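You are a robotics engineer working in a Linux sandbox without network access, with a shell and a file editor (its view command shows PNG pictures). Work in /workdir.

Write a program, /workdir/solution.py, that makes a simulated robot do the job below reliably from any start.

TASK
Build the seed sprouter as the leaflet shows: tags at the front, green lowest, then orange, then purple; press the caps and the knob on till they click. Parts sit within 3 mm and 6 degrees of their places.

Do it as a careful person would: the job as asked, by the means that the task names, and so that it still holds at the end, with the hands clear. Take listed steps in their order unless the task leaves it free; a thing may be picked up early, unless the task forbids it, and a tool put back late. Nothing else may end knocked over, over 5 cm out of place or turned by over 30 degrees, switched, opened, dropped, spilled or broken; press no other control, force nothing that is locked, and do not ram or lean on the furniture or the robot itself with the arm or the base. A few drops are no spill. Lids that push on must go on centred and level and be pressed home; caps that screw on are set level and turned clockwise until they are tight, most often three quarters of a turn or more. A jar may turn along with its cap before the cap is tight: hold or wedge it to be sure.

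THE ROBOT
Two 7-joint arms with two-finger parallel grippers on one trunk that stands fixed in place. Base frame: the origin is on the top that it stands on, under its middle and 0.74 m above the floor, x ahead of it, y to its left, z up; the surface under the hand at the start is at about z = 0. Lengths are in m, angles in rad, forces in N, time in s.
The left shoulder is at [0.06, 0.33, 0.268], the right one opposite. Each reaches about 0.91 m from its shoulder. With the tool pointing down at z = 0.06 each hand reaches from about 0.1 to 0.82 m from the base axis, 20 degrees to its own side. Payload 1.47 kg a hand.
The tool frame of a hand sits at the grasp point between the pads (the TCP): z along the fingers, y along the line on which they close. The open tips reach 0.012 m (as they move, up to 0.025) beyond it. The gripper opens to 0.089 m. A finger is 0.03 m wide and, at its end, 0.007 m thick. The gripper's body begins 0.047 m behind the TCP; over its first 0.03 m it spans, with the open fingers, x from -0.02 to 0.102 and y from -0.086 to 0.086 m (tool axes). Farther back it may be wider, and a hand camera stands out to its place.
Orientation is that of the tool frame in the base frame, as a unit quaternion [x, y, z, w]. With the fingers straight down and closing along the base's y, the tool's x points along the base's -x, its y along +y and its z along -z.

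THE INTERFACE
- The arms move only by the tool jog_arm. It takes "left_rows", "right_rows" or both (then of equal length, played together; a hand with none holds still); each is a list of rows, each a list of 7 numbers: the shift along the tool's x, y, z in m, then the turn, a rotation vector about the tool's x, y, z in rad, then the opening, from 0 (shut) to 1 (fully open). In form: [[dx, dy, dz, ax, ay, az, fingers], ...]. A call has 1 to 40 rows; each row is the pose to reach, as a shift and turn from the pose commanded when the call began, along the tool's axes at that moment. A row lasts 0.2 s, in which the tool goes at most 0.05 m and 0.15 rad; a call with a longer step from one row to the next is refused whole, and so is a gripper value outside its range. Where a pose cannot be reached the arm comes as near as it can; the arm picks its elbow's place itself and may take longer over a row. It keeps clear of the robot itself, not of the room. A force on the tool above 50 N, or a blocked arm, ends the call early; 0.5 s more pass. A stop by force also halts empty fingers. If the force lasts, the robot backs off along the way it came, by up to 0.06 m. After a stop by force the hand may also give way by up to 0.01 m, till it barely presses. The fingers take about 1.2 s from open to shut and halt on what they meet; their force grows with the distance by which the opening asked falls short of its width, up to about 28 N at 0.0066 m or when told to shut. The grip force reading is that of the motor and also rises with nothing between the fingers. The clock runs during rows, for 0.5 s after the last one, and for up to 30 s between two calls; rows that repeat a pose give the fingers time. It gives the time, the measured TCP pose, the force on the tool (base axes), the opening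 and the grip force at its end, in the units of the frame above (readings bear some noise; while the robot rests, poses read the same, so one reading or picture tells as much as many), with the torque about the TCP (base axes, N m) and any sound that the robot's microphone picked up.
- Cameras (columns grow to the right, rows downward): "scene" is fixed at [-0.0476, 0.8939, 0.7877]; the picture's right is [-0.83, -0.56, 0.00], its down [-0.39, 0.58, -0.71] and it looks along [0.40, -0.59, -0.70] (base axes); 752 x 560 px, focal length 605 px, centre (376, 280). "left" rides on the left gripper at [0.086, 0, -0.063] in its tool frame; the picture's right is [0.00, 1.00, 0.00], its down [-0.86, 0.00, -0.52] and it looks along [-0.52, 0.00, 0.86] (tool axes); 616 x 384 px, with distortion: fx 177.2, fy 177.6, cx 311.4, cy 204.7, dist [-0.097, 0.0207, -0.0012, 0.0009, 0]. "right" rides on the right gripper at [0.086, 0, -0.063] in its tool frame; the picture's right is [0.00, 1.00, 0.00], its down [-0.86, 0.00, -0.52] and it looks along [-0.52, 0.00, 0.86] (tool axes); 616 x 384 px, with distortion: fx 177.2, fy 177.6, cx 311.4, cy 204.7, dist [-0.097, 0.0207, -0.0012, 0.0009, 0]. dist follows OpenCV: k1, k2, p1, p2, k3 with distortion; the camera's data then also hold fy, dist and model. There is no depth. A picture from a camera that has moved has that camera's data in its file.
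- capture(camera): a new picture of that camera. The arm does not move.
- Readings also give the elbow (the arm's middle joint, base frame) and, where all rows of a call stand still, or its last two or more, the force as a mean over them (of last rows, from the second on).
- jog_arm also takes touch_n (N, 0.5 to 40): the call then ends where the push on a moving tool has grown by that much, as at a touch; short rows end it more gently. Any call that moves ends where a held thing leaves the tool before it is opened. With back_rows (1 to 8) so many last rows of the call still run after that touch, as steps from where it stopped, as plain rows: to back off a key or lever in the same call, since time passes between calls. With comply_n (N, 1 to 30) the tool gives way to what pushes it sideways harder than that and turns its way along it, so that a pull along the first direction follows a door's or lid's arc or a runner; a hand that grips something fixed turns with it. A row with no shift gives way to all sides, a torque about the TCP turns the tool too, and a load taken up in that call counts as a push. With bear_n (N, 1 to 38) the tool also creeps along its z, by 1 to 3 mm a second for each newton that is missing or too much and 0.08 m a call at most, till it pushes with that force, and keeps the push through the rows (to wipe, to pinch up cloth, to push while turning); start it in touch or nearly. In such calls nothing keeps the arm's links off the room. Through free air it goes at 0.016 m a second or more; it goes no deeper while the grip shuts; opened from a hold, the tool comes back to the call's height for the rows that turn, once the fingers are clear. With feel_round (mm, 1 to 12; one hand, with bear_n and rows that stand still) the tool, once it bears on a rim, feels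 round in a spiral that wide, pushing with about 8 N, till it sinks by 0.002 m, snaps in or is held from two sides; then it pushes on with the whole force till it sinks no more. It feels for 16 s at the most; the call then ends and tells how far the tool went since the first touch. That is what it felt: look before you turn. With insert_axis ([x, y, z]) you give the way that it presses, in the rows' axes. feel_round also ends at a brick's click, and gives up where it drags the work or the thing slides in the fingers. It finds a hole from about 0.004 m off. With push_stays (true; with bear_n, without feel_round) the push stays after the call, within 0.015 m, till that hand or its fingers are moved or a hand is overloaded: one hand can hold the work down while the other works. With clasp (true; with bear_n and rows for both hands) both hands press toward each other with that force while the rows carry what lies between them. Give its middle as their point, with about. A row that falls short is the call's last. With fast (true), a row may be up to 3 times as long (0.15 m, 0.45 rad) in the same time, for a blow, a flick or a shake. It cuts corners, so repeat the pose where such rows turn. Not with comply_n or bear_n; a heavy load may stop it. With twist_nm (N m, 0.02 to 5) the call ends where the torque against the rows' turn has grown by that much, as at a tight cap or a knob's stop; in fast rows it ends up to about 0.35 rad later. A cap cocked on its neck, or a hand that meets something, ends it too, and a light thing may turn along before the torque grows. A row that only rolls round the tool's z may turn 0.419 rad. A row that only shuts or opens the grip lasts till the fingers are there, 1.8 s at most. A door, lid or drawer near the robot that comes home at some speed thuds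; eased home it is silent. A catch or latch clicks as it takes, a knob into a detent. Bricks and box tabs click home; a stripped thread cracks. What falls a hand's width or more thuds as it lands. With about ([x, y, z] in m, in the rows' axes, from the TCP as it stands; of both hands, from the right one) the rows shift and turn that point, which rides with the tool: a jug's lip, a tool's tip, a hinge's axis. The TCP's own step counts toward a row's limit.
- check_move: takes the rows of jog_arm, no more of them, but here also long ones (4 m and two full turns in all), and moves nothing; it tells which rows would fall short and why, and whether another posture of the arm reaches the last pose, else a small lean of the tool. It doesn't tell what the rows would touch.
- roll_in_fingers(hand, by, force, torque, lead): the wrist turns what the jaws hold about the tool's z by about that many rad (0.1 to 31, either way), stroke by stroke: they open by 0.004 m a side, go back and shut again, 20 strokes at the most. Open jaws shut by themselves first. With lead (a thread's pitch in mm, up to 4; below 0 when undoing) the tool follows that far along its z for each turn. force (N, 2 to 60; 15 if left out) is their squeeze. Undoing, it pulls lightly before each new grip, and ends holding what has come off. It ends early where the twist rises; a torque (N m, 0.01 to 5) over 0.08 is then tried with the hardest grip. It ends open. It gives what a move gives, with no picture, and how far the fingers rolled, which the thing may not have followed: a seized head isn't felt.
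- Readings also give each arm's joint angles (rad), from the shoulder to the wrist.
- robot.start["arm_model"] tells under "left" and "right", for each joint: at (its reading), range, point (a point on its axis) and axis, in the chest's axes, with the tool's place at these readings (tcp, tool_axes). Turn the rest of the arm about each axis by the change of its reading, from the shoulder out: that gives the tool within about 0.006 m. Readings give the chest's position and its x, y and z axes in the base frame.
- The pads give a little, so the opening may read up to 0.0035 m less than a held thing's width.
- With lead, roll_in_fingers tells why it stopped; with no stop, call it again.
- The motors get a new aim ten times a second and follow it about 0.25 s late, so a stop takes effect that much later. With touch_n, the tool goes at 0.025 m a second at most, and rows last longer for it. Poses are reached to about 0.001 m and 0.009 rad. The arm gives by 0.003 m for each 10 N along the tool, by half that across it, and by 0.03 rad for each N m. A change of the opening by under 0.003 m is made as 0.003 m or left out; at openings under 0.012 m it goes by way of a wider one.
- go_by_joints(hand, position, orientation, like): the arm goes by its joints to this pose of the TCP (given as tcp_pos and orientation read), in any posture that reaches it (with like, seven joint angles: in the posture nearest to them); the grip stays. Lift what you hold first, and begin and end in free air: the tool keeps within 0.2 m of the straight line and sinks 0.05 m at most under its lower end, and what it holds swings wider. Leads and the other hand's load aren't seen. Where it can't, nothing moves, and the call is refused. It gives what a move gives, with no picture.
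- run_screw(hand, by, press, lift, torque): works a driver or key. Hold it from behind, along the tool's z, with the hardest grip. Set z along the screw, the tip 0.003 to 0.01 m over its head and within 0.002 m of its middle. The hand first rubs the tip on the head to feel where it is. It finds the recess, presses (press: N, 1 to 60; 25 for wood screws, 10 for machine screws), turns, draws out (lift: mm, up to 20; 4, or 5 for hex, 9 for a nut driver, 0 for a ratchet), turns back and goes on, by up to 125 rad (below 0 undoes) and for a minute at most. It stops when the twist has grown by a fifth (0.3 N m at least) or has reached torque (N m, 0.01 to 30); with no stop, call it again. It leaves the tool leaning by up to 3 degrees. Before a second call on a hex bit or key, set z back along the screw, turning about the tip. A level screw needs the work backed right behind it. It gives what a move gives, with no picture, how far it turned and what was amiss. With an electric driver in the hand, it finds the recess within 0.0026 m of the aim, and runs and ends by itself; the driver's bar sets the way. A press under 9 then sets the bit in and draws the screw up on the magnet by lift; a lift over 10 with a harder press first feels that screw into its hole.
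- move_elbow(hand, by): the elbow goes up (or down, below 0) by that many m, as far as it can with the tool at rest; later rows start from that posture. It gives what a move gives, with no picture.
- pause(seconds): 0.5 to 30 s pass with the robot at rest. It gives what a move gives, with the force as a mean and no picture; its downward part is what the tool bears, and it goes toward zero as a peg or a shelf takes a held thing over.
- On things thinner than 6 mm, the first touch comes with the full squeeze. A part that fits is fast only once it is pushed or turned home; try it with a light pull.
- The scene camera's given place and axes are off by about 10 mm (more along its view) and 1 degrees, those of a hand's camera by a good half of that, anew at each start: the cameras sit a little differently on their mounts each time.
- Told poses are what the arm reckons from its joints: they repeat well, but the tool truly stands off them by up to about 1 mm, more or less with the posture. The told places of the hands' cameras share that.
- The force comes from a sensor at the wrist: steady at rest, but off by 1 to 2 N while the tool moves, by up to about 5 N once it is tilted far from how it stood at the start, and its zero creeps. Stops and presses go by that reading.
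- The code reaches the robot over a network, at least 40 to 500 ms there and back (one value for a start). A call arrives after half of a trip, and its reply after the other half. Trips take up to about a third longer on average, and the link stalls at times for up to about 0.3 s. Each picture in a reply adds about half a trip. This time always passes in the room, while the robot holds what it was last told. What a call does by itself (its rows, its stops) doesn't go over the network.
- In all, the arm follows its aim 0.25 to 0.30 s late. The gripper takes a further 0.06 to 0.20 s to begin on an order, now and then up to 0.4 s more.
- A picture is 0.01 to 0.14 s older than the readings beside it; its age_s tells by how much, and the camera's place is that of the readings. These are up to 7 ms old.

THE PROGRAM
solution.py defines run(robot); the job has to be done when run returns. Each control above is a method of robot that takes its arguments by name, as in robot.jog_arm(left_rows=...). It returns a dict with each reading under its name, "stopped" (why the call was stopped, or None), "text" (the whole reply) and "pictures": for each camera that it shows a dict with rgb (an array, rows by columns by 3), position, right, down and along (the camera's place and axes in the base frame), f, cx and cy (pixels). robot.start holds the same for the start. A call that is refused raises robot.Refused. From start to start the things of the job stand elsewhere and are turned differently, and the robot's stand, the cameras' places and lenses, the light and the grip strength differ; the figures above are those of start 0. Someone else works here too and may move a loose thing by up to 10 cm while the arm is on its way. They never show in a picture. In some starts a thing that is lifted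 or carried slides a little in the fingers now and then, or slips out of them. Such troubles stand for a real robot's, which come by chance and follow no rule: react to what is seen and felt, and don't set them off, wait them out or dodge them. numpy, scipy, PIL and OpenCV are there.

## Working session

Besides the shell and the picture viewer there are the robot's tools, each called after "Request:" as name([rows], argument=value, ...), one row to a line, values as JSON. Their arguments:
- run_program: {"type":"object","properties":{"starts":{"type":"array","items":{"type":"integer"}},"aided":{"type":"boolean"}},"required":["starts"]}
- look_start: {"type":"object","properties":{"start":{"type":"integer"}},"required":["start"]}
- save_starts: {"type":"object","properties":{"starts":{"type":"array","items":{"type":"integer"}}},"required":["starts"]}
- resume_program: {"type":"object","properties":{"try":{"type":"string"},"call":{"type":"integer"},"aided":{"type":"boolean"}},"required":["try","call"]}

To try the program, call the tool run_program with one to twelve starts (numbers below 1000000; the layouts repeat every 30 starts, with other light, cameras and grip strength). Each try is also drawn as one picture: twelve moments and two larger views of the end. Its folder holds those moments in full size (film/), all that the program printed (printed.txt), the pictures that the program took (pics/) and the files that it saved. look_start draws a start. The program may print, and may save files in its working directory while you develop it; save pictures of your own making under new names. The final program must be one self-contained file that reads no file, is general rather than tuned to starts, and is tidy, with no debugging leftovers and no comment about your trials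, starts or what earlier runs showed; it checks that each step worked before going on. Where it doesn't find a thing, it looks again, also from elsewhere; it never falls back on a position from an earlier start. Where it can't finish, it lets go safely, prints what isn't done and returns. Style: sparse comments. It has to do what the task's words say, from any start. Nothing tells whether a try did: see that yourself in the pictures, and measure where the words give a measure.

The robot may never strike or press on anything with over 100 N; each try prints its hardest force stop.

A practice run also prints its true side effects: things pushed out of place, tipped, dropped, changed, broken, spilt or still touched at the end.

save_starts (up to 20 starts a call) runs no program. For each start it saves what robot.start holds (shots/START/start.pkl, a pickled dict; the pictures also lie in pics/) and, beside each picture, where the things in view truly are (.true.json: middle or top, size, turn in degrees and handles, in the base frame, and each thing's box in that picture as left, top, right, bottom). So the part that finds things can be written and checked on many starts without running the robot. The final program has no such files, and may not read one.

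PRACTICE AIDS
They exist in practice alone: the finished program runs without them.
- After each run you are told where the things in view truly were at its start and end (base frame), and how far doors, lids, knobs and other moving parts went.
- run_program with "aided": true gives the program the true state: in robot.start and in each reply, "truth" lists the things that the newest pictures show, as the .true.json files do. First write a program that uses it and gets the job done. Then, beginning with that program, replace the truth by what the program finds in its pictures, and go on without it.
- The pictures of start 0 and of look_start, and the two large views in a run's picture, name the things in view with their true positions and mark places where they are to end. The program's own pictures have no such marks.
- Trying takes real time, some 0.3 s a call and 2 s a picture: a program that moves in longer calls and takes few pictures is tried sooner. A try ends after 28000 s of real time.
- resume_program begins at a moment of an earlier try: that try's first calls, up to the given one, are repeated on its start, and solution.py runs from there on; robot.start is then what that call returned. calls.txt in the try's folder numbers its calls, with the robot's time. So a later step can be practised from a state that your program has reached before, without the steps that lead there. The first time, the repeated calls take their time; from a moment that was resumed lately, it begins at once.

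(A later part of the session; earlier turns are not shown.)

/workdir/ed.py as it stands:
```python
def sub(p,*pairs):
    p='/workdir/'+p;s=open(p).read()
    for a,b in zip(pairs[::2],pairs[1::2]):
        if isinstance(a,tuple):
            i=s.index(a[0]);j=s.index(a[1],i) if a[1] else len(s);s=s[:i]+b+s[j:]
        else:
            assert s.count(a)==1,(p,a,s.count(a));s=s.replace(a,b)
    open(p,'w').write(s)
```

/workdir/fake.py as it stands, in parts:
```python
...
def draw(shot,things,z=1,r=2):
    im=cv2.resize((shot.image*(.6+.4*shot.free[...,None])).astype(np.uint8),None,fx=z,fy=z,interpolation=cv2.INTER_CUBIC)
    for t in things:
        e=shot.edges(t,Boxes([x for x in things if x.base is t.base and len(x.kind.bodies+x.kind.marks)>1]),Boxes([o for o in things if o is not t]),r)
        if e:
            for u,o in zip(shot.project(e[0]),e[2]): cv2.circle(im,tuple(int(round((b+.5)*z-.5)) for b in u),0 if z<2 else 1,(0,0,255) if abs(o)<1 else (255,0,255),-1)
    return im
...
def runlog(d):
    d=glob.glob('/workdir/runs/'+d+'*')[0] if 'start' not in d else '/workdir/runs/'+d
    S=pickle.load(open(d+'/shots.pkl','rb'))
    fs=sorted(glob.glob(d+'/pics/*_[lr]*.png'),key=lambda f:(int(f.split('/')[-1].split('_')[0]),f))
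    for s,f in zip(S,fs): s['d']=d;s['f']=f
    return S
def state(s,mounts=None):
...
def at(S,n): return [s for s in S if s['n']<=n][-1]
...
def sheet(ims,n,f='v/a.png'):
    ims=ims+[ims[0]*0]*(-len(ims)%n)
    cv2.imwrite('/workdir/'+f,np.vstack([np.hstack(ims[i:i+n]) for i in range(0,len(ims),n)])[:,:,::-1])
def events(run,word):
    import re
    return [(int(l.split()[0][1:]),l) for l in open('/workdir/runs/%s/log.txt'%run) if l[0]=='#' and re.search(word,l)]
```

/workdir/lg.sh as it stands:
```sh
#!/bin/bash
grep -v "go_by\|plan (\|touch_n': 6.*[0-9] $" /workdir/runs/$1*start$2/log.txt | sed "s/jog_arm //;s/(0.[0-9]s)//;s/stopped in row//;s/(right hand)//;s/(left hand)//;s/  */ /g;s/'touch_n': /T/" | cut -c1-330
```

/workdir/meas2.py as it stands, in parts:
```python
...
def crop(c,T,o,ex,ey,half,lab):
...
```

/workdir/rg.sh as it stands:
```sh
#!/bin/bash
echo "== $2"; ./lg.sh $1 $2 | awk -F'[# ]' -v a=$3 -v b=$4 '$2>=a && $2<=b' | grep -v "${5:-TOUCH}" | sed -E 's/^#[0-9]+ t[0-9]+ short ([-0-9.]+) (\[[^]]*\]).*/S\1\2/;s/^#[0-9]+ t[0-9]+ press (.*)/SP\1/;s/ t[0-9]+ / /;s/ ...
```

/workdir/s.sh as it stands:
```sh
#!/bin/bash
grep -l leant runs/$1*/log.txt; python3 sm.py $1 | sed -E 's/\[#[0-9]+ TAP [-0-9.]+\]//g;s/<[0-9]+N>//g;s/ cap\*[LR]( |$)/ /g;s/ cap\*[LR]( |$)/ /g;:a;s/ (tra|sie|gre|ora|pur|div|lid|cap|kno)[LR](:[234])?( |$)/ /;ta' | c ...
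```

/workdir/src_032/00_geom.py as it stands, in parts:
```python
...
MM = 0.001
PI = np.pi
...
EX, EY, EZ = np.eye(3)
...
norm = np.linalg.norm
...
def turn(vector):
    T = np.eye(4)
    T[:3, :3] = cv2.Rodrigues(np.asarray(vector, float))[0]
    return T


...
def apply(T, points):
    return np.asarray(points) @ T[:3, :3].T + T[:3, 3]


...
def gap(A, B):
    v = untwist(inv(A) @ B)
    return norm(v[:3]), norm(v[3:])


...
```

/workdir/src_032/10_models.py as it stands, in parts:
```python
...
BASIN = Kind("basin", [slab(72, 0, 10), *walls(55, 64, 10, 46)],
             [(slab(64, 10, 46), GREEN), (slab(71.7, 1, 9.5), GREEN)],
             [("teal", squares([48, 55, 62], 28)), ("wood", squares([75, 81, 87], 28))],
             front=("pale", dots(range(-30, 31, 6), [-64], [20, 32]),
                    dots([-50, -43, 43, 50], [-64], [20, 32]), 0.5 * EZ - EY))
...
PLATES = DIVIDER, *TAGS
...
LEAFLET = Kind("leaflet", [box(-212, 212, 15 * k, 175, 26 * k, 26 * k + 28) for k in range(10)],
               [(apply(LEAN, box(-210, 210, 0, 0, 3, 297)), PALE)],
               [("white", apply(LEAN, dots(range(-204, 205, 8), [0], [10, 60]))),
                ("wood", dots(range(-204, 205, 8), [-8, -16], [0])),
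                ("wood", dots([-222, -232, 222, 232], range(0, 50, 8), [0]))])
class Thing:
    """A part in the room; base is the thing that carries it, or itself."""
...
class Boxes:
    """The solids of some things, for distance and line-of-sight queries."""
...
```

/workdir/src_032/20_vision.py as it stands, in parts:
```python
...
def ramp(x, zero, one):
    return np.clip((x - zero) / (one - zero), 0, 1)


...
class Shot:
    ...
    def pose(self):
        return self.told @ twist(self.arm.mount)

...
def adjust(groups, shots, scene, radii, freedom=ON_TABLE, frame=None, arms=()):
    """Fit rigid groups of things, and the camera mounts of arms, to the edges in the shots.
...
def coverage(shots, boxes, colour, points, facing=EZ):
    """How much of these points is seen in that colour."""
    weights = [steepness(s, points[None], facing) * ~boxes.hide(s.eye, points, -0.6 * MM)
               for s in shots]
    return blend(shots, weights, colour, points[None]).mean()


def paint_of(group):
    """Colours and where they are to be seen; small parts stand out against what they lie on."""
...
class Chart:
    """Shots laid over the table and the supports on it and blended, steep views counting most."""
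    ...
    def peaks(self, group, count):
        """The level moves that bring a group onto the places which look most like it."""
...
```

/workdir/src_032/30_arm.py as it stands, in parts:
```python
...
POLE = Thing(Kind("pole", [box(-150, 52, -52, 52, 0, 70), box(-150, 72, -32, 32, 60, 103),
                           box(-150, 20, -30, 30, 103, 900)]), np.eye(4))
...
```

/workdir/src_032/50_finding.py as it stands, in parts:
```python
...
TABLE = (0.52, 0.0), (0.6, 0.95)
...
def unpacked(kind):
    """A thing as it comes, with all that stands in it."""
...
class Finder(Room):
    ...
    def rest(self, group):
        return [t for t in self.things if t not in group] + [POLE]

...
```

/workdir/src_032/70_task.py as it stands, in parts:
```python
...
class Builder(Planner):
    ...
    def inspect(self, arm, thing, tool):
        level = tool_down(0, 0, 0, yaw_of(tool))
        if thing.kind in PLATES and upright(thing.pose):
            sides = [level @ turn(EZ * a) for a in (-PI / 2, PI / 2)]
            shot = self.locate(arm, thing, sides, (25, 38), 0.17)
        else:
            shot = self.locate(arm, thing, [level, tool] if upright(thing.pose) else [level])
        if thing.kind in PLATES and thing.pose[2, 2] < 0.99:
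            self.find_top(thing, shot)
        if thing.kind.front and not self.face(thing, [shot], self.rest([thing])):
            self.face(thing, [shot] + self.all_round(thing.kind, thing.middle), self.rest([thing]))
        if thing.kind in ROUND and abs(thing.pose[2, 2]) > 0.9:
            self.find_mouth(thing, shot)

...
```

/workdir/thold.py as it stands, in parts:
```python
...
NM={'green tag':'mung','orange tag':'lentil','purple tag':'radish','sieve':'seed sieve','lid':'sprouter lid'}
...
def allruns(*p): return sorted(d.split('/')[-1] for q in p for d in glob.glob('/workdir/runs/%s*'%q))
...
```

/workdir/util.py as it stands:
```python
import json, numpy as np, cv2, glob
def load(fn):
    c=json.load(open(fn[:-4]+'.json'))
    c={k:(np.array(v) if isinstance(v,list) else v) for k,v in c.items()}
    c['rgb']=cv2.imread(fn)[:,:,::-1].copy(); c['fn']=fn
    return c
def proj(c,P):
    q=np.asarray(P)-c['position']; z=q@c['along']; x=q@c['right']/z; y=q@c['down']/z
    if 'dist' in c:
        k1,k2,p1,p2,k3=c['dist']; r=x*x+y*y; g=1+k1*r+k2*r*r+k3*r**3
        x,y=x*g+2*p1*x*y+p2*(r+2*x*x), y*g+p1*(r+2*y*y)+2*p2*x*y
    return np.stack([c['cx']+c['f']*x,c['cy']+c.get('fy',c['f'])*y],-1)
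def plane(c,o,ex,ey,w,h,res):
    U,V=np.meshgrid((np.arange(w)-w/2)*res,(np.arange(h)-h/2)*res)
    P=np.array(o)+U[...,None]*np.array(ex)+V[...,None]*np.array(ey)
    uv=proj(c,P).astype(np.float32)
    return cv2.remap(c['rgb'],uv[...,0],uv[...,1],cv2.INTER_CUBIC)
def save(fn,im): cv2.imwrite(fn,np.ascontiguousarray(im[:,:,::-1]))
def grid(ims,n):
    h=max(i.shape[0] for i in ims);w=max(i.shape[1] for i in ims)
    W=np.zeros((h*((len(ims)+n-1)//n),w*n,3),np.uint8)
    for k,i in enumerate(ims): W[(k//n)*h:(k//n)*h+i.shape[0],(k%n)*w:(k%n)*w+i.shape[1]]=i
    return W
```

```bash
cd /workdir && ./s.sh 032; cat dev_log.py
```

```text
032_start39 labelTrue kno*R cap*R capL:12 traL{#392 0.43 -1 -0 -2} purL(-1.7) t1423
032_start40 labelTrue cap*R[#54 cap left the fingers]^x[found z7 t90 e67 t90] cap*L oraL:5(4.6) purL:7 t1214
032_start41 labelTrue kno*L cap*R traL[#170 tray is not where it was] traL^x[found z21 t0 e1 t0][moved #186 59 0.01] greL[#273 green tag left the fingers]^x[found z1 t90 e1 t90] gre*R[moved #288 26 3.14] gre*R gre*R greL:6 divR(4.8) t1408
032_start42 labelTrue cap*R cap*R[#119 cap is not where it was] cap*L^x[found z10 t118 e78 t0][moved #137 56 0.68] cap*R[#149 cap left the fingers]^x[found z7 t90 e124 t0] traL{#189 0.40 -1 -0 -1} capR[moved #217 24 3.14] cap*R<thud>[#245 cap left the fingers]^x[found z7 t90 e33 t0] traL:20(11.2){#378 0.58 1 7 11}{#393 0.59 1 7 13}[#422 tray does not go in] t1523
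032_start43 labelTrue cap*R capR:12 sieL[#419 sieve left the fingers]^x[found z14 t0 e2 t0] purR[#493 purple tag left the fingers]^x[found z22 t14 e1 t15] pur*R[moved #507 26 3.14] pur*R[moved #509 26 3.14] pur*R[moved #511 26 3.14] pur*R[#517 DRAGGED [ 0. -1. -0.3] 11.847]^x[found z22 t16 e0 t15] pur*R[moved #530 26 3.14] pur*R[#536 DRAGGED [-0.1 -0.8 -0.5] 14.044]^x[found z23 t28 e1 t27] pur*L t1618
032_start44 labelTrue kno*L^x[found z12 t0]^x[found z12 t0] cap*R sieL:7{#325 0.83 0 6 -3}{#327 0.83 1 6 -5} oraR[#394 orange tag left the fingers]^xx[found z19 t5 e0 t0] ora*L sieR[#495 sieve left the fingers]^x[found z14 t0 e0 t0] capL<thud, thud>[#540 cap left the fingers]^x[found z7 t90 e1 t90] purR[#655 purple tag left the fingers]^x[found z22 t15 e1 t15] pur*L[moved #670 26 3.14] pur*R[moved #674 26 3.14] pur*L[moved #677 26 3.14] pur*R[#684 DRAGGED [0.6 0.8 0.3] 13.217]^x[found z22 t14 e1 t15] pur*L lidL<thud>[#760 lid left the fingers]^x[found z13 t0 e0 t0] t1848
032_start45 labelTrue cap*L[#72 cap left the fingers]^x[found z7 t90 e1 t90] cap*L cap*L[#175 cap left the fingers]^x[found z7 t90 e1 t88] traR{#230 0.39 -1 1 3} capR:5 divR(2.0) divR(4.7) traR:20(6.9){#441 0.34 -1 4 14}{#456 0.28 -2 4 11}[#485 tray does not go in] t1417
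032_start46 labelTrue cap*L t1084
032_start47 labelTrue kno*R cap*R[#69 cap left the fingers]^x[found z7 t90 e1 t90] cap*L[#90 cap is not where it was]^x[found z7 t90 e0 t88] cap*L[moved #123 8 0.20] cap*L[moved #125 10 0.52] cap*L traR{#335 0.45 -1 0 3} capR[moved #464 24 3.14] lidR:20(8.3)[#612 lid does not go in] lidR[#628 lid left the fingers]^x[found z13 t0 e1 t0] t1558
032_start48 ^ ^ ^ ^ ^ ^ ^ ^ labelFalse cap*L cap*L[moved #136 2 0.16] cap*L[moved #138 3 0.16] traR[#174 tray is not where it was] traL^x[found z21 t0 e1 t0][moved #192 61 0.00] traL:20(4.7)[#247 tray does not go in]^x[found z60 t0 e1 t0] greR:5 capL[moved #408 24 3.14] t1415
032_start81 labelTrue cap*R^x[found z7 t90 e1 t90]^x[found z7 t90 e1 t90][#133 TROUBLE no way to take the cap]^x[found z7 t90 e1 t90]^x[found z7 t90 e1 t90][#153 TROUBLE no way to take the cap]^x[found z7 t90 e1 t90]^x[found z7 t90 e1 t90] cap*L[#177 left arm did not arrive (None)][#179 TROUBLE no way to take the cap][#181 TROUBLE no way to take the cap][#183 TROUBLE no way to take the cap][#185 TROUBLE no way to take the cap][#185 TROUBLE no way to take the cap] capR:5 traL[#295 tray is not where it was] traL^x[found z21 t0 e1 t0][moved #311 78 0.01] capR<thud>[#363 cap left the fingers]^x[found z7 t90 e0 t90] cap*R<thud> cap*L[moved #397 7 0.26] cap*R[moved #400 4 0.28] cap*L[moved #403 3 0.28] capL[moved #420 24 3.14] capL:10 sieR{#557 0.78 -1 5 2} cap*L[#573 fingers missed the cap]^x[found z7 t90 e1 t88] cap*R[#606 cap left the fingers]^x[found z7 t90 e2 t88] t1704
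032_start89 labelTrue cap*L traR[#119 tray is not where it was] traR^x[found z21 t0 e1 t0][moved #135 91 0.01] capR:15 sieR:20(23.7){#393 0.66 2 6 -19}{#399 0.49 -2 9 8}{#414 0.48 0 9 -34}[#443 sieve does not go in] sieL[moved #452 9 0.01] lidR:6 t1248


import pickle,time,traceback
np.set_printoptions(precision=2,suppress=True,linewidth=170)
LOG=open('log.txt','w',buffering=1);STATE={'n':0,'clock':0,'truth':None,'shots':[]}
def note(*a): print('#%d t%.0f'%(STATE['n'],STATE['clock']),*[round(float(x),3) if isinstance(x,(float,np.floating)) else x for x in a],file=LOG)
Builder.note=Arm.note=staticmethod(note)
class Spy:
    def __init__(s,r): s.r=r;s.start=r.start;s.Refused=r.Refused
    def __getattr__(s,name):
        def f(**k):
            try: r=getattr(s.r,name)(**k)
            except s.Refused as e: note('REFUSED',name,e);raise
            STATE['n']+=1;STATE['clock']=r.get('clock',STATE['clock'])
            if r.get('truth') and name=='capture': STATE['truth']=r['truth']
            if name!='capture':
                sd=k.get('hand') or ('left' if 'left_rows' in k else 'right')
                o={a:b for a,b in k.items() if 'rows' not in a and name=='jog_arm'}
                ex=[l for l in r['text'].split('\n') if l and not l.startswith(('left_','right_','chest','clock','left joints','right joints'))];ex=[l.replace('the force on the tool changed by as much as was asked','TOUCH').split('; the commanded')[0] for l in ex]
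                if o or r['stopped'] or ex or name!='jog_arm':
                    note('   ',name,sd,o,'pos',np.array(r[sd+'_tcp_pos'])*1000,'F',r[sd+'_wrist_force'],'w',r[sd+'_gripper_width'],' / '.join(ex)[:330])
            return r
        return f
_shoot=Builder.shoot
def shoot(self,arm,reply=None):
    reply=reply or self.robot.capture(camera=arm.side)
    sh=_shoot(self,arm,reply)
    pic=dict(reply['pictures'][arm.side]);pic['rgb']=None
    STATE['shots'].append(dict(n=STATE['n'],side=arm.side,pic=pic,arms=[(b.q,b.pose,b.width) for b in self.arms],mounts=[b.mount for b in self.arms],
        things=[(t.kind.name,t.pose,t.base.kind.name) for t in self.things],held=self.things.index(arm.held) if arm.held in self.things else None,truth=reply.get('truth'),table=getattr(self,'table',None)))
    return sh
Builder.shoot=shoot
def traced(name,show):
    f=getattr(Builder,name)
    def g(self,*a,**k):
        t=time.process_time();r=f(self,*a,**k);s=show(self,r,*a)
        if s is not None: note(name,*s,'(%.1fs)'%(time.process_time()-t))
        return r
    setattr(Builder,name,g)
traced('rate',lambda s,r,g,sh,*a:(g[0].kind.name,r,g[0].middle*1000) if a[1:] and len(sh)==1 else None)
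traced('take_stock',lambda s,r,*a:([g[0].kind.name for g in r[0]],[b.mount*1000 for b in s.arms]))
traced('study_basin',lambda s,r,*a:([b.mount*1000 for b in s.arms],))
traced('face',lambda s,r,t,sh,*a:(t.kind.name,r,len(sh)) if t in s.things and (t.kind is BASIN or not r or len(sh)>1) else None)
traced('overlook',lambda s,r,*a:a)
NM={'green tag':'mung','orange tag':'lentil','purple tag':'radish','sieve':'seed sieve','lid':'sprouter lid'}
def true_of(t):
    m=apply(t.pose,(t.kind.corners.min(0)+t.kind.corners.max(0))/2)
    c=sorted([x for x in STATE['truth'] or [] if NM.get(t.kind.name,t.kind.name) in x['name']],key=lambda x:norm(x['centre']-m))
    return ((m*1000).round(),'tilt %.0f'%(np.arccos(np.clip(t.pose[2,2],-1,1))/DEG))+(('err',((m-c[0]['centre'])*1000).round(),'true tilt',c[0]['tilt']) if c else ())
traced('find_part',lambda s,r,t:true_of(t))
traced('plan',lambda s,r,*a:())
_run=run
def run(robot):
    try: _run(Spy(robot))
    except Exception: note(traceback.format_exc());print('CRASH')
    note('end');pickle.dump(STATE['shots'],open('shots.pkl','wb'))
```

```bash
cd /workdir && ./rg.sh 032 43 488 560 | head -70; ls runs/032_start43/pics | head -5; ls runs/032_start43/pics | wc -l; cat thold.py fake.py | head -150
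```

```text
== 43
#493 right {} pos [ 551.1 -143. 194.5] F [0.2, -1.1, -0.1] w 0.0 4 : the held thing left the tool
#493 TROUBLE the purple tag left the fingers
#495 FELL [ 551.1 -142.77 156.9 ]
#497 overlook 0.551 -0.143 
#497 looks (0.55, [554, -143, 26]) (0.36, [552, -143, 19]) (0.2, [563, -146, 14])
#505 looks (0.33, [554, -140, 26]) (0.27, [552, -143, 19]) (0.1, [562, -143, 14])
#505 EXAMINE 4 0.743
#505 find_part [ 553. -142. 22.] tilt 14 err [ 1. -1. 0.] true tilt 15 (4.9s)
#505 plan purple tag right 0.322 False [0.2 0. 0. ]
#507 rate purple tag 0.707 [ 553.19 -141.43 22. ] 
#507 rate purple tag 0.706 [ 553.19 -141.38 22. ] 
#507 rate purple tag 0.711 [ 553.21 -141.73 22. ] 
#507 rate purple tag 0.704 [ 553.21 -141.28 22. ] 
#507 rate purple tag 0.708 [ 553.19 -141.5 22. ] 
#507 seen 25.991 3.142
#507 plan purple tag right 0.0 False [ 0.51 -0.12 0.03]
#509 rate purple tag 0.754 [ 552.84 -142. 22. ] 
#509 seen 25.964 3.141
#509 plan purple tag right 0.322 False [0.2 0. 0. ]
#511 rate purple tag 0.725 [ 553.09 -141.57 22. ] 
#511 rate purple tag 0.723 [ 553.13 -141.61 22. ] 
#511 rate purple tag 0.725 [ 553.11 -141.68 22. ] 
#511 rate purple tag 0 [ 553.74 -126.29 22. ] 
#511 rate purple tag 0.727 [ 553.08 -141.68 22. ] 
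#511 seen 25.944 3.142
#511 plan purple tag right 0.001 False [ 0.51 -0.12 0.03]
#513 rate purple tag 0.759 [ 552.99 -141.58 22. ] 
#513 seen 0.156 0.011
#517 DRAGGED [ 0. -1. -0.3] 11.847
#518 FELL [ 510.51 -119.66 34.64]
#520 overlook 0.51 -0.117 
#520 looks (0.5, [552, -138, 26]) (0.36, [552, -143, 19]) (0.29, [546, -141, 14])
#528 looks (0.31, [553, -138, 26]) (0.25, [552, -143, 19]) (0.1, [561, -138, 14])
#528 EXAMINE 4 0.79
#528 find_part [ 552. -138. 22.] tilt 16 err [-0. -0. -0.] true tilt 15 (4.6s)
#528 plan purple tag right 0.624 False [0.2 0. 0. ]
#530 rate purple tag 0.732 [ 551.6 -138.26 21.85] 
#530 rate purple tag 0.73 [ 551.59 -138.12 21.85] 
#530 rate purple tag 0.733 [ 551.57 -138.33 21.85] 
#530 rate purple tag 0.406 [ 551.81 -134.59 21.85] 
#530 rate purple tag 0.73 [ 551.58 -138.09 21.85] 
#530 seen 26.028 3.142
#530 plan purple tag right 0.0 False [ 0.51 -0.12 0.03]
#532 rate purple tag 0.759 [ 551.47 -138.41 21.85] 
#532 seen 0.066 0.021
#536 DRAGGED [-0.1 -0.8 -0.5] 14.044
#537 FELL [ 509.49 -116.59 34.38]
#539 overlook 0.508 -0.113 
#539 looks (0.56, [544, -134, 26]) (0.31, [544, -152, 26]) (0.27, [535, -134, 14])
#547 looks (0.21, [540, -136, 14]) (0.16, [547, -136, 26]) (0.08, [552, -143, 19])
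#547 EXAMINE 4 0.977
#547 find_part [ 545. -136. 23.] tilt 28 err [ 0. 0. -1.] true tilt 27 (4.8s)
#547 plan purple tag left 0.285 False [0.2 0. 0. ]
#550 rate purple tag 0.922 [ 543.33 -135.92 23.35] 
#550 seen 1.728 0.0
#552 refine purple tag 0.92 [ 0.01 -0.54 0.85]
#560 down -0.147
000_left.json
000_left.png
000_right.json
000_right.png
000_scene.json
264
from fake import *
np.set_printoptions(precision=1)
NM={'green tag':'mung','orange tag':'lentil','purple tag':'radish','sieve':'seed sieve','lid':'sprouter lid'}
def true_of(s,t,r=.04):
    c=[x for x in s['truth'] or [] if NM.get(t.kind.name,t.kind.name) in x['name']]
    c=sorted([x for x in c if norm(x['centre']-mid(t))<r],key=lambda x:norm(x['centre']-mid(t)))
    return c[0] if c else None
def mid(t): return apply(t.pose,(t.kind.corners.min(0)+t.kind.corners.max(0))/2)
def first_holds(runs):
  for r in runs:
    prev=None
    for s in runlog(r):
        if s['held'] is not None and prev is None: yield r,s
        prev=s['held']
def allruns(*p): return sorted(d.split('/')[-1] for q in p for d in glob.glob('/workdir/runs/%s*'%q))
if __name__=='__main__':
  N=0;U=0
  for r,s in first_holds(allruns(*sys.argv[1:])):
    n,p,b=s['things'][s['held']];t=Thing(KINDS[n],p);x=true_of(s,t,.025);N+=1;U+=x is None
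    if x:
        d=s['arms'][s['side']=='right'][1][:3,:3].T@(x['centre']-mid(t))*1e3
        if norm(d)>2.6 or x['tilt']>2: print(r,s['n'],n,d,x['tilt'])
  print(N,U)
from util import *
import pickle,time,sys
exec(''.join(open(f).read() for f in sorted(glob.glob('/workdir/src/*.py'))))
np.set_printoptions(precision=4,suppress=True,linewidth=170)
class Fake:
    class Refused(Exception): pass
    def __init__(s,n): s.start=pickle.load(open(f'/workdir/shots/{n%30}/start.pkl','rb'))
def truth(s):
    T={}
    for f in glob.glob(f'/workdir/shots/{s%30}/pics/*.true.json'):
        for t in json.load(open(f))['things']:
            t['pose']=flat(*t['centre'],t['yaw']*DEG)
            if 'tray' in t['name']: t['pose']=t['pose']@shift(y=.0125)
            T[(t['name'],tuple(t['centre']))]=t
    return list(T.values())
def mkshots(W,S):
    out=[]
    for side,pic,st in S:
        for a,(q,p,w) in zip(W.arms,st): a.q,a.pose,a.width=q,p,w;a.aim=p;a.opening=w
        a=W.arms[side=='right'];o=W.other(a)
        out.append(Shot(pic,a,np.vstack([a.forward(a.q)[1],o.balls(o.q),a.column,o.column])))
    return out
def draw(shot,things,z=1,r=2):
    im=cv2.resize((shot.image*(.6+.4*shot.free[...,None])).astype(np.uint8),None,fx=z,fy=z,interpolation=cv2.INTER_CUBIC)
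    for t in things:
        e=shot.edges(t,Boxes([x for x in things if x.base is t.base and len(x.kind.bodies+x.kind.marks)>1]),Boxes([o for o in things if o is not t]),r)
        if e:
            for u,o in zip(shot.project(e[0]),e[2]): cv2.circle(im,tuple(int(round((b+.5)*z-.5)) for b in u),0 if z<2 else 1,(0,0,255) if abs(o)<1 else (255,0,255),-1)
    return im
KINDS={k.name:k for k in KIT+TAGS+[DIVIDER]}
def runlog(d):
    d=glob.glob('/workdir/runs/'+d+'*')[0] if 'start' not in d else '/workdir/runs/'+d
    S=pickle.load(open(d+'/shots.pkl','rb'))
    fs=sorted(glob.glob(d+'/pics/*_[lr]*.png'),key=lambda f:(int(f.split('/')[-1].split('_')[0]),f))
    for s,f in zip(S,fs): s['d']=d;s['f']=f
    return S
def state(s,mounts=None):
    W=Builder(Fake(int(s['d'].split('start')[-1])));W.note=print
    for a,m in zip(W.arms,mounts or s['mounts']): a.mount=m
    pic=dict(s['pic']);pic['rgb']=cv2.imread(s['f'])[:,:,::-1].copy()
    W.things=[Thing(KINDS[n],p) for n,p,b in s['things']]
    for t,(n,p,b) in zip(W.things,s['things']):
        if b!=n: t.base=next(x for x in W.things if x.kind.name==b)
    sh=mkshots(W,[(s['side'],pic,s['arms'])])[0]
    if s['held'] is not None: sh.arm.held=W.things[s['held']];sh.arm.hold=inv(sh.arm.pose)@sh.arm.held.pose
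    W.table=s.get('table') if s.get('table') is not None else np.float32([[0,-.6],[.75,-.6],[.75,.7],[0,.7]])[:,None]
    return W,sh
def at(S,n): return [s for s in S if s['n']<=n][-1]
def crop(sh,p,r=24,z=4,txt='',im=None,g=1):
    u=sh.project(p);im=sh.image if im is None else im
    c=cv2.getRectSubPix(np.uint8(255*(np.clip(im,0,255)/255)**g),(2*r,2*r),(float(u[0]),float(u[1])));c=cv2.resize(c,None,fx=z,fy=z,interpolation=cv2.INTER_CUBIC)
    cv2.putText(c,txt,(2,12),0,.42,(0,0,255),1);return c
def sheet(ims,n,f='v/a.png'):
    ims=ims+[ims[0]*0]*(-len(ims)%n)
    cv2.imwrite('/workdir/'+f,np.vstack([np.hstack(ims[i:i+n]) for i in range(0,len(ims),n)])[:,:,::-1])
def events(run,word):
    import re
    return [(int(l.split()[0][1:]),l) for l in open('/workdir/runs/%s/log.txt'%run) if l[0]=='#' and re.search(word,l)]
```

```bash
cd /workdir && cat > ttop.py <<'E'
from thold import *
ims=[]
for r,lo,hi,name in (('032_start43',497,551,'purple tag'),('032_start44',660,700,'purple tag'),('032_start41',276,330,'green tag'),('032_start44',396,425,'orange tag')):
    S=runlog(r);SS=[s for s in S if lo<=s['n']<=hi]
    for i,s in enumerate(SS):
        W,sh=state(s)
        t=next(t for t in W.things if t.kind.name==name)
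        x=[x for x in s['truth'] or [] if NM[name] in x['name']]
        if not x: continue
        p=np.array(x[0]['centre'])
        if norm(p-sh.eye)>.25: continue
        ims.append(crop(sh,p,20,3,'%s #%d'%(r[-2:],s['n'])))
print(len(ims));sheet(ims,11)
E
python3 ttop.py
```

```text
53
```

View /workdir/v/a.png

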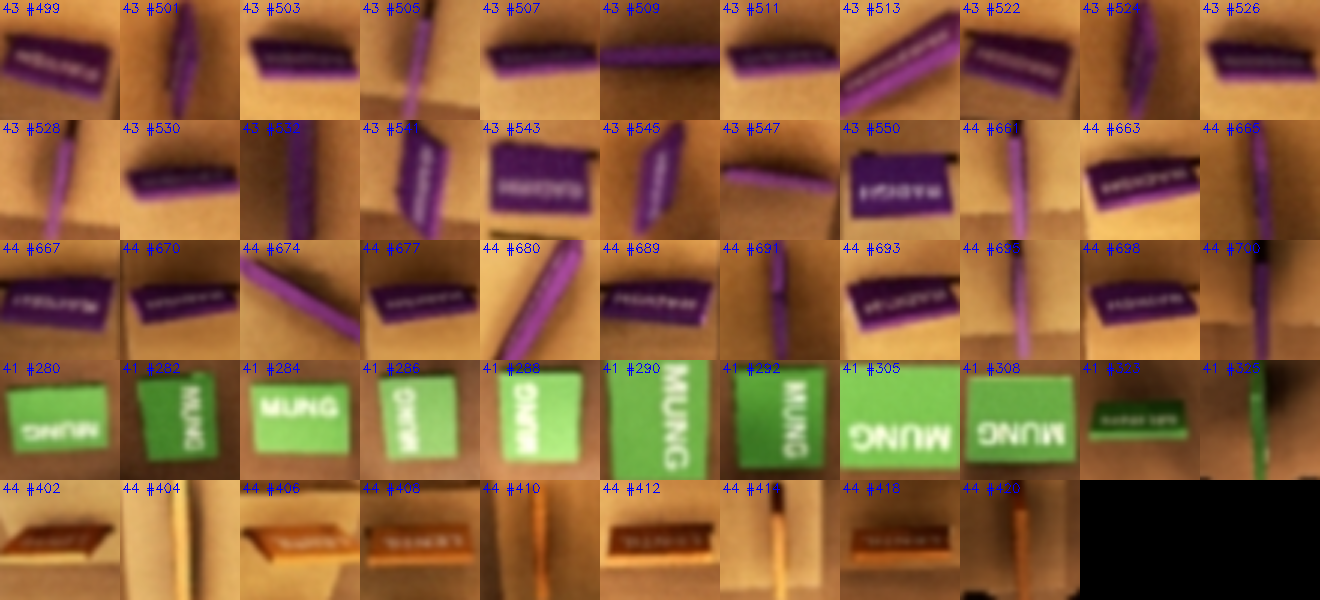

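```bash
cd /workdir && python3 - <<'E'
from ed import sub
sub('src/70_task.py',"if thing.kind in PLATES and thing.pose[2, 2] < 0.99:","if thing.kind in PLATES and thing.pose[2, 2] < 0.85:")
E
./rg.sh 032 48 0 70 | head -40
cat > tb48.py <<'E'
from thold import *
S=runlog('032_start48')
n=events('032_start48','study_basin')[0][0]
SS=[s for s in S if s['n']<=n]
m=at(S,n+5)['mounts']
W,_=state(at(S,n+5))
b=W.basin
ims=[];shots=[]
for s in SS:
    _,sh=state(s,m);shots.append(sh)
    ims.append(crop(sh,b.middle,80,1,'#%d'%s['n']))
sheet(ims,7)
colour,on,beside,facing=b.kind.front
for k in range(4):
    T=b.pose@turn(EZ*k*PI/2);boxes=Boxes(W.rest([b])+[Thing(BASIN,T)])
    print(k,[coverage(shots,boxes,colour,apply(T,p),T[:3,:3]@facing) for p in (on,beside)])
print(b.pose)
E
python3 tb48.py
```

```text
== 48
#22 take_stock ['leaflet'] [array([ 3.47, 0.61, 6.95, -2.76, -4.01, 11.66]), array([ 6.08, -1.51, 0.2 , 6.02, 10.32, -4.03])] (18.1s)
#24 overlook 0.488 -0.102 
#26 overlook 0.712 -0.438 
#28 overlook 0.47 -0.2 
#30 overlook 0.75 -0.2 
#32 overlook 0.47 0.2 
#35 overlook 0.2 -0.2 
#37 overlook 0.75 0.2 
#41 overlook 0.2 0.2 
#60 face basin False 18 
#60 study_basin [array([ 3.23, 1.88, 6.95, 0.35, -3.21, 12.1 ]), array([ 5.86, -0.97, -0.51, 5.5 , 11.39, -4.27])] (2.3s)
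#62 rate cap 0.447 [ 259.54 -187.65 7.3 ] 
#62 rate cap 0.235 [ 260.58 -177.78 7.3 ] 
#62 rate cap 0 [ 248.11 -188.05 7.3 ] 
#62 rate cap 0.415 [ 259.34 -187.72 7.3 ] 
#62 rate cap 0.447 [ 259.56 -187.55 7.3 ] 
#62 mouth 0.634 False 0.168
#62 plan cap left 1.123 False [0.45 0.41 0.01]
#67 rate cap 0.89 [ 259.52 -189.84 7.3 ] 
#67 seen 2.277 0.021
#70 refine cap 0.903 [-0.26 0. 0. ]
0 [np.float64(0.4467644448260422), np.float64(0.049517136410699436)]
1 [np.float64(0.035881104436645946), np.float64(0.03756599627011635)]
2 [np.float64(0.0077623473806584745), np.float64(0.016184660003184755)]
3 [np.float64(0.0035011224003765303), np.float64(0.002584597029818861)]
[[ 1.   0.1 -0.   0.3]
 [-0.1  1.  -0.  -0. ]
 [ 0.   0.   1.   0. ]
 [ 0.   0.   0.   1. ]]
```

View /workdir/v/a.png

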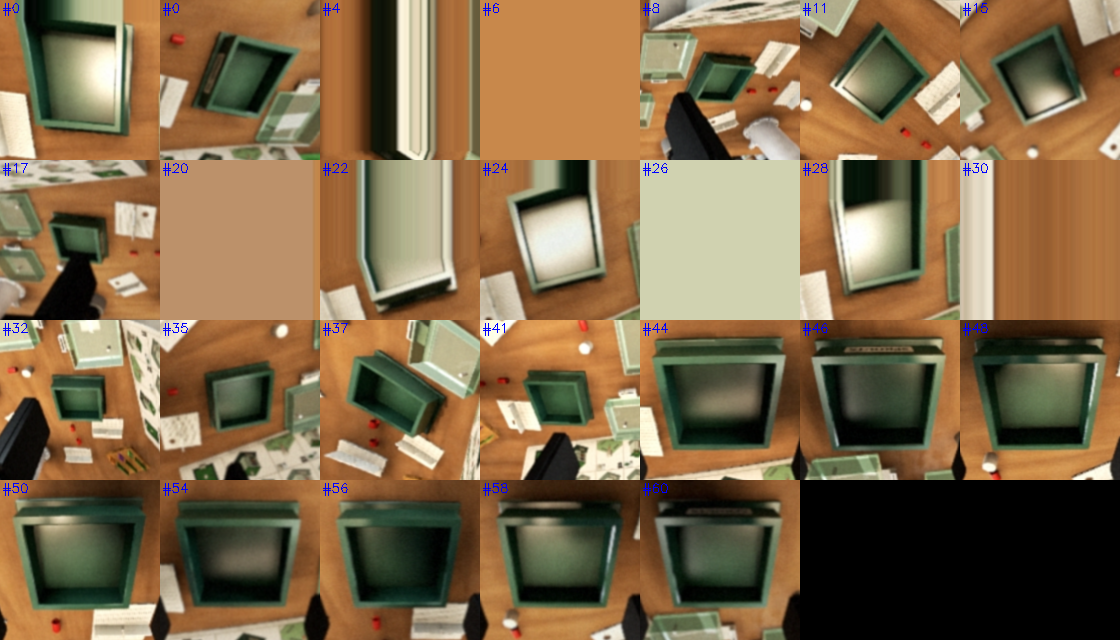

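```bash
cd /workdir && cat tstock2.py; cat > tleaf.py <<'E'
from thold import *
for r in allruns(*sys.argv[1:]):
    S=runlog(r)
    n=events(r,'take_stock')[0][0]
    n2=events(r,'study_basin')[0][0]
    W,_=state(at(S,n2+5));m=at(S,n+3)['mounts']
    leaf=next(t for t in W.things if t.kind is LEAFLET)
    shots=[state(s,m)[1] for s in S if s['n']<=n]
    chart=Chart(shots,Boxes([POLE]),*TABLE,8*MM)
    moves=chart.peaks(unpacked(LEAFLET),4)
    out=[]
    for T in moves+[leaf.pose]:
        g=[Thing(LEAFLET,T)]
        sup=adjust([g],shots,[POLE],(6,3,2))[0]
        paint=[coverage(shots,Boxes([POLE]),*e) for e in paint_of(g)]
        out.append('(d%.0f a%.2f s%.2f %.2f %.2f)'%(gap(T,leaf.pose)[0]*1e3,gap(T,leaf.pose)[1],sup,*paint))
    print(r,*out)
    if '48' in r:
        sheet([draw(sh,[leaf]) for sh in shots],3,'v/b.png')
E
python3 tleaf.py 032
```

```text
from thold import *
def go(r):
    S=runlog(r);W=Builder(Fake(int(r.split('start')[1])));W.note=lambda *a:0
    shots=mkshots(W,[(s['side'],dict(s['pic'],rgb=cv2.imread(s['f'])[:,:,::-1].copy()),s['arms']) for s in S[:10]])
    m=W.take_stock(shots)[0];ref=[s for s in S if s['table'] is not None][0]['things']
    bad=[(t.kind.name,(t.middle*1e3).round()) for t in W.things if min(norm(Thing(t.kind,p).middle-t.middle)+(.05*gap(p,t.pose)[1] if t.kind in(TRAY,SIEVE) else 0) for n,p,b in ref if n==t.kind.name)>.008]
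    return r,[g[0].kind.name for g in m],bad
if __name__=='__main__':
    import multiprocessing as mp;cv2.setNumThreads(1)
    with mp.Pool(2) as p:
        for o in p.imap(go,allruns(*sys.argv[1:])): print(*o)
032_start39 (d4 a0.00 s0.83 0.85 0.94) (d538 a0.00 s0.38 0.94 0.74) (d318 a0.00 s0.26 0.76 0.53) (d280 a2.31 s0.11 0.51 0.87) (d0 a0.00 s0.83 0.85 0.94)
032_start40 (d3 a0.00 s0.91 0.84 0.91) (d467 a0.07 s0.46 0.91 0.76) (d511 a0.07 s0.44 0.95 0.70) (d319 a3.00 s0.10 0.45 0.92) (d0 a0.00 s0.91 0.84 0.91)
032_start41 (d4 a0.02 s0.84 0.84 0.95) (d480 a0.02 s0.47 0.93 0.73) (d272 a1.56 s0.18 0.48 0.85) (d357 a0.75 s0.15 0.58 0.74) (d0 a0.00 s0.83 0.84 0.95)
032_start42 (d6 a0.01 s0.85 0.85 0.95) (d499 a0.08 s0.48 0.96 0.73) (d762 a1.62 s0.31 0.61 0.83) (d348 a1.52 s0.15 0.53 0.81) (d0 a0.00 s0.85 0.85 0.95)
032_start43 (d2 a0.02 s0.82 0.82 0.95) (d472 a0.02 s0.49 0.90 0.73) (d479 a0.05 s0.38 0.92 0.66) (d347 a3.12 s0.17 0.44 1.00) (d0 a0.00 s0.82 0.82 0.95)
032_start44 (d3 a0.01 s0.87 0.83 0.96) (d519 a0.15 s0.38 0.93 0.67) (d280 a1.69 s0.12 0.46 0.98) (d441 a0.15 s0.39 0.81 0.57) (d0 a0.00 s0.87 0.83 0.96)
032_start45 (d6 a0.03 s0.85 0.83 0.96) (d457 a0.10 s0.40 0.96 0.74) (d482 a0.10 s0.31 0.93 0.68) (d320 a1.50 s0.18 0.51 0.93) (d0 a0.00 s0.85 0.83 0.96)
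032_start46 (d3 a0.01 s0.84 0.85 0.94) (d602 a0.08 s0.41 0.95 0.73) (d792 a1.62 s0.46 0.51 0.82) (d738 a1.62 s0.39 0.52 0.80) (d0 a0.00 s0.83 0.85 0.94)
032_start47 (d442 a0.08 s0.43 0.97 0.66) (d582 a1.61 s0.34 0.70 0.80) (d6 a0.01 s0.86 0.81 0.95) (d524 a0.08 s0.45 0.90 0.69) (d0 a0.00 s0.86 0.81 0.95)
032_start48 (d65 a0.03 s0.40 0.73 0.85) (d462 a0.04 s0.31 0.73 0.71) (d475 a0.11 s0.24 0.94 0.66) (d342 a2.69 s0.16 0.47 0.91) (d0 a0.00 s0.77 0.82 0.75)
032_start81 (d2 a0.01 s0.86 0.86 0.96) (d771 a1.60 s0.41 0.75 0.81) (d546 a0.06 s0.43 0.92 0.70) (d439 a0.06 s0.43 0.89 0.56) (d0 a0.00 s0.87 0.86 0.96)
032_start89 (d8 a0.03 s0.85 0.82 0.94) (d448 a0.04 s0.30 0.90 0.58) (d340 a0.04 s0.28 0.88 0.57) (d392 a2.47 s0.10 0.40 0.95) (d0 a0.00 s0.85 0.82 0.94)
```

View /workdir/v/b.png

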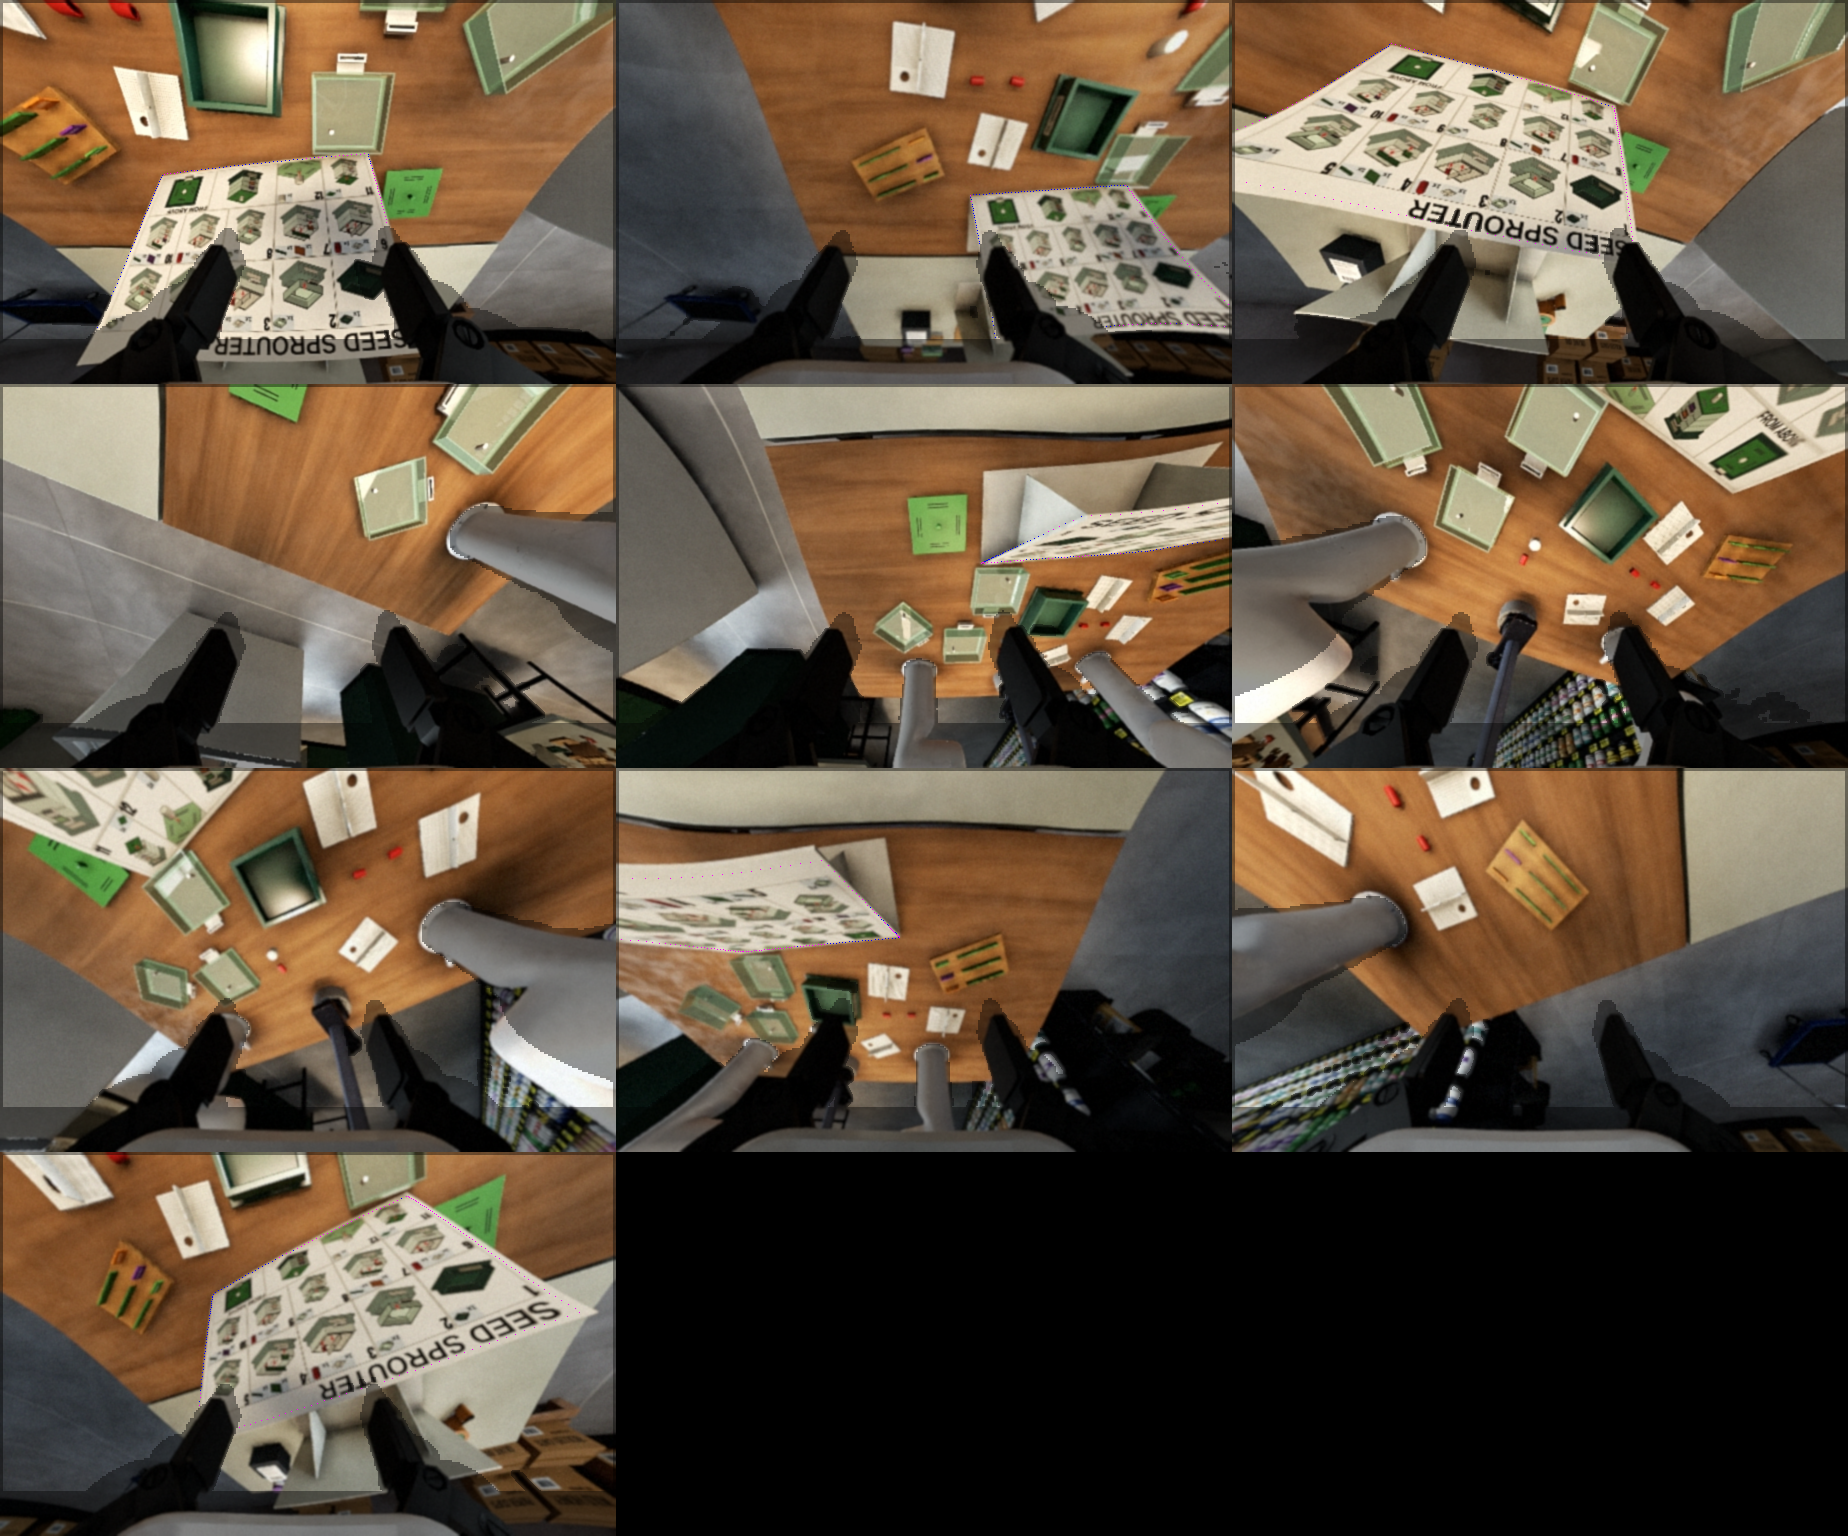

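```bash
cd /workdir && cat > tlab.py <<'E'
from thold import *
np.set_printoptions(precision=2)
for r in allruns(*sys.argv[1:]):
    S=runlog(r)
    n=events(r,'study_basin')[0][0]
    W,_=state(at(S,n+5));m=at(S,n+5)['mounts'];b=W.basin
    shots=[state(s,m)[1] for s in S if s['n']<=n]
    for sh in shots:
        red,green,blue=np.log(sh.image+8).transpose(2,0,1)
        wood=sh.colours['wood']
        light=sh.image[...,0]/np.median(np.append(sh.image[...,0][wood>.9],170))
        sh.colours['label']=np.float32(ramp(green-red,.2,.05)*ramp(light,.15,.35))
    _,on,beside,facing=b.kind.front
    out=[]
    for colour in ('pale','not teal','label'):
        v=[]
        for k in range(4):
            T=b.pose@turn(EZ*k*PI/2);boxes=Boxes(W.rest([b])+[Thing(BASIN,T)])
            a,c=[coverage(shots,boxes,colour,apply(T,p),T[:3,:3]@facing) for p in (on,beside)]
            v.append(a*(1-c))
        out.append(np.array(v))
    print(r,*out)
E
python3 tlab.py 032
```

```text
032_start39 [0.82 0.   0.03 0.01] [0.31 0.   0.03 0.09] [0.97 0.   0.03 0.06]
032_start40 [0.94 0.01 0.01 0.  ] [0.77 0.21 0.   0.  ] [0.97 0.02 0.   0.  ]
032_start41 [1. 0. 0. 0.] [0.98 0.   0.24 0.22] [0.98 0.   0.03 0.03]
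032_start42 [0.55 0.01 0.01 0.03] [0.26 0.11 0.18 0.  ] [0.84 0.06 0.09 0.01]
032_start43 [0.7  0.01 0.   0.01] [0.51 0.12 0.13 0.  ] [0.63 0.15 0.01 0.02]
032_start44 [0.88 0.01 0.   0.03] [0.05 0.08 0.   0.  ] [0.89 0.08 0.   0.02]
032_start45 [1.   0.04 0.03 0.  ] [0.96 0.21 0.08 0.02] [0.99 0.09 0.09 0.02]
032_start46 [0.86 0.01 0.   0.  ] [0.82 0.27 0.3  0.  ] [0.92 0.05 0.02 0.  ]
032_start47 [0.68 0.01 0.   0.01] [0.65 0.12 0.   0.27] [0.8  0.02 0.01 0.09]
032_start48 [0.42 0.03 0.01 0.  ] [0.21 0.12 0.   0.1 ] [0.83 0.13 0.   0.01]
032_start81 [0.97 0.   0.   0.  ] [0.95 0.18 0.19 0.  ] [0.97 0.   0.02 0.  ]
032_start89 [0.98 0.   0.   0.  ] [0.99 0.23 0.22 0.  ] [0.96 0.04 0.   0.  ]
```

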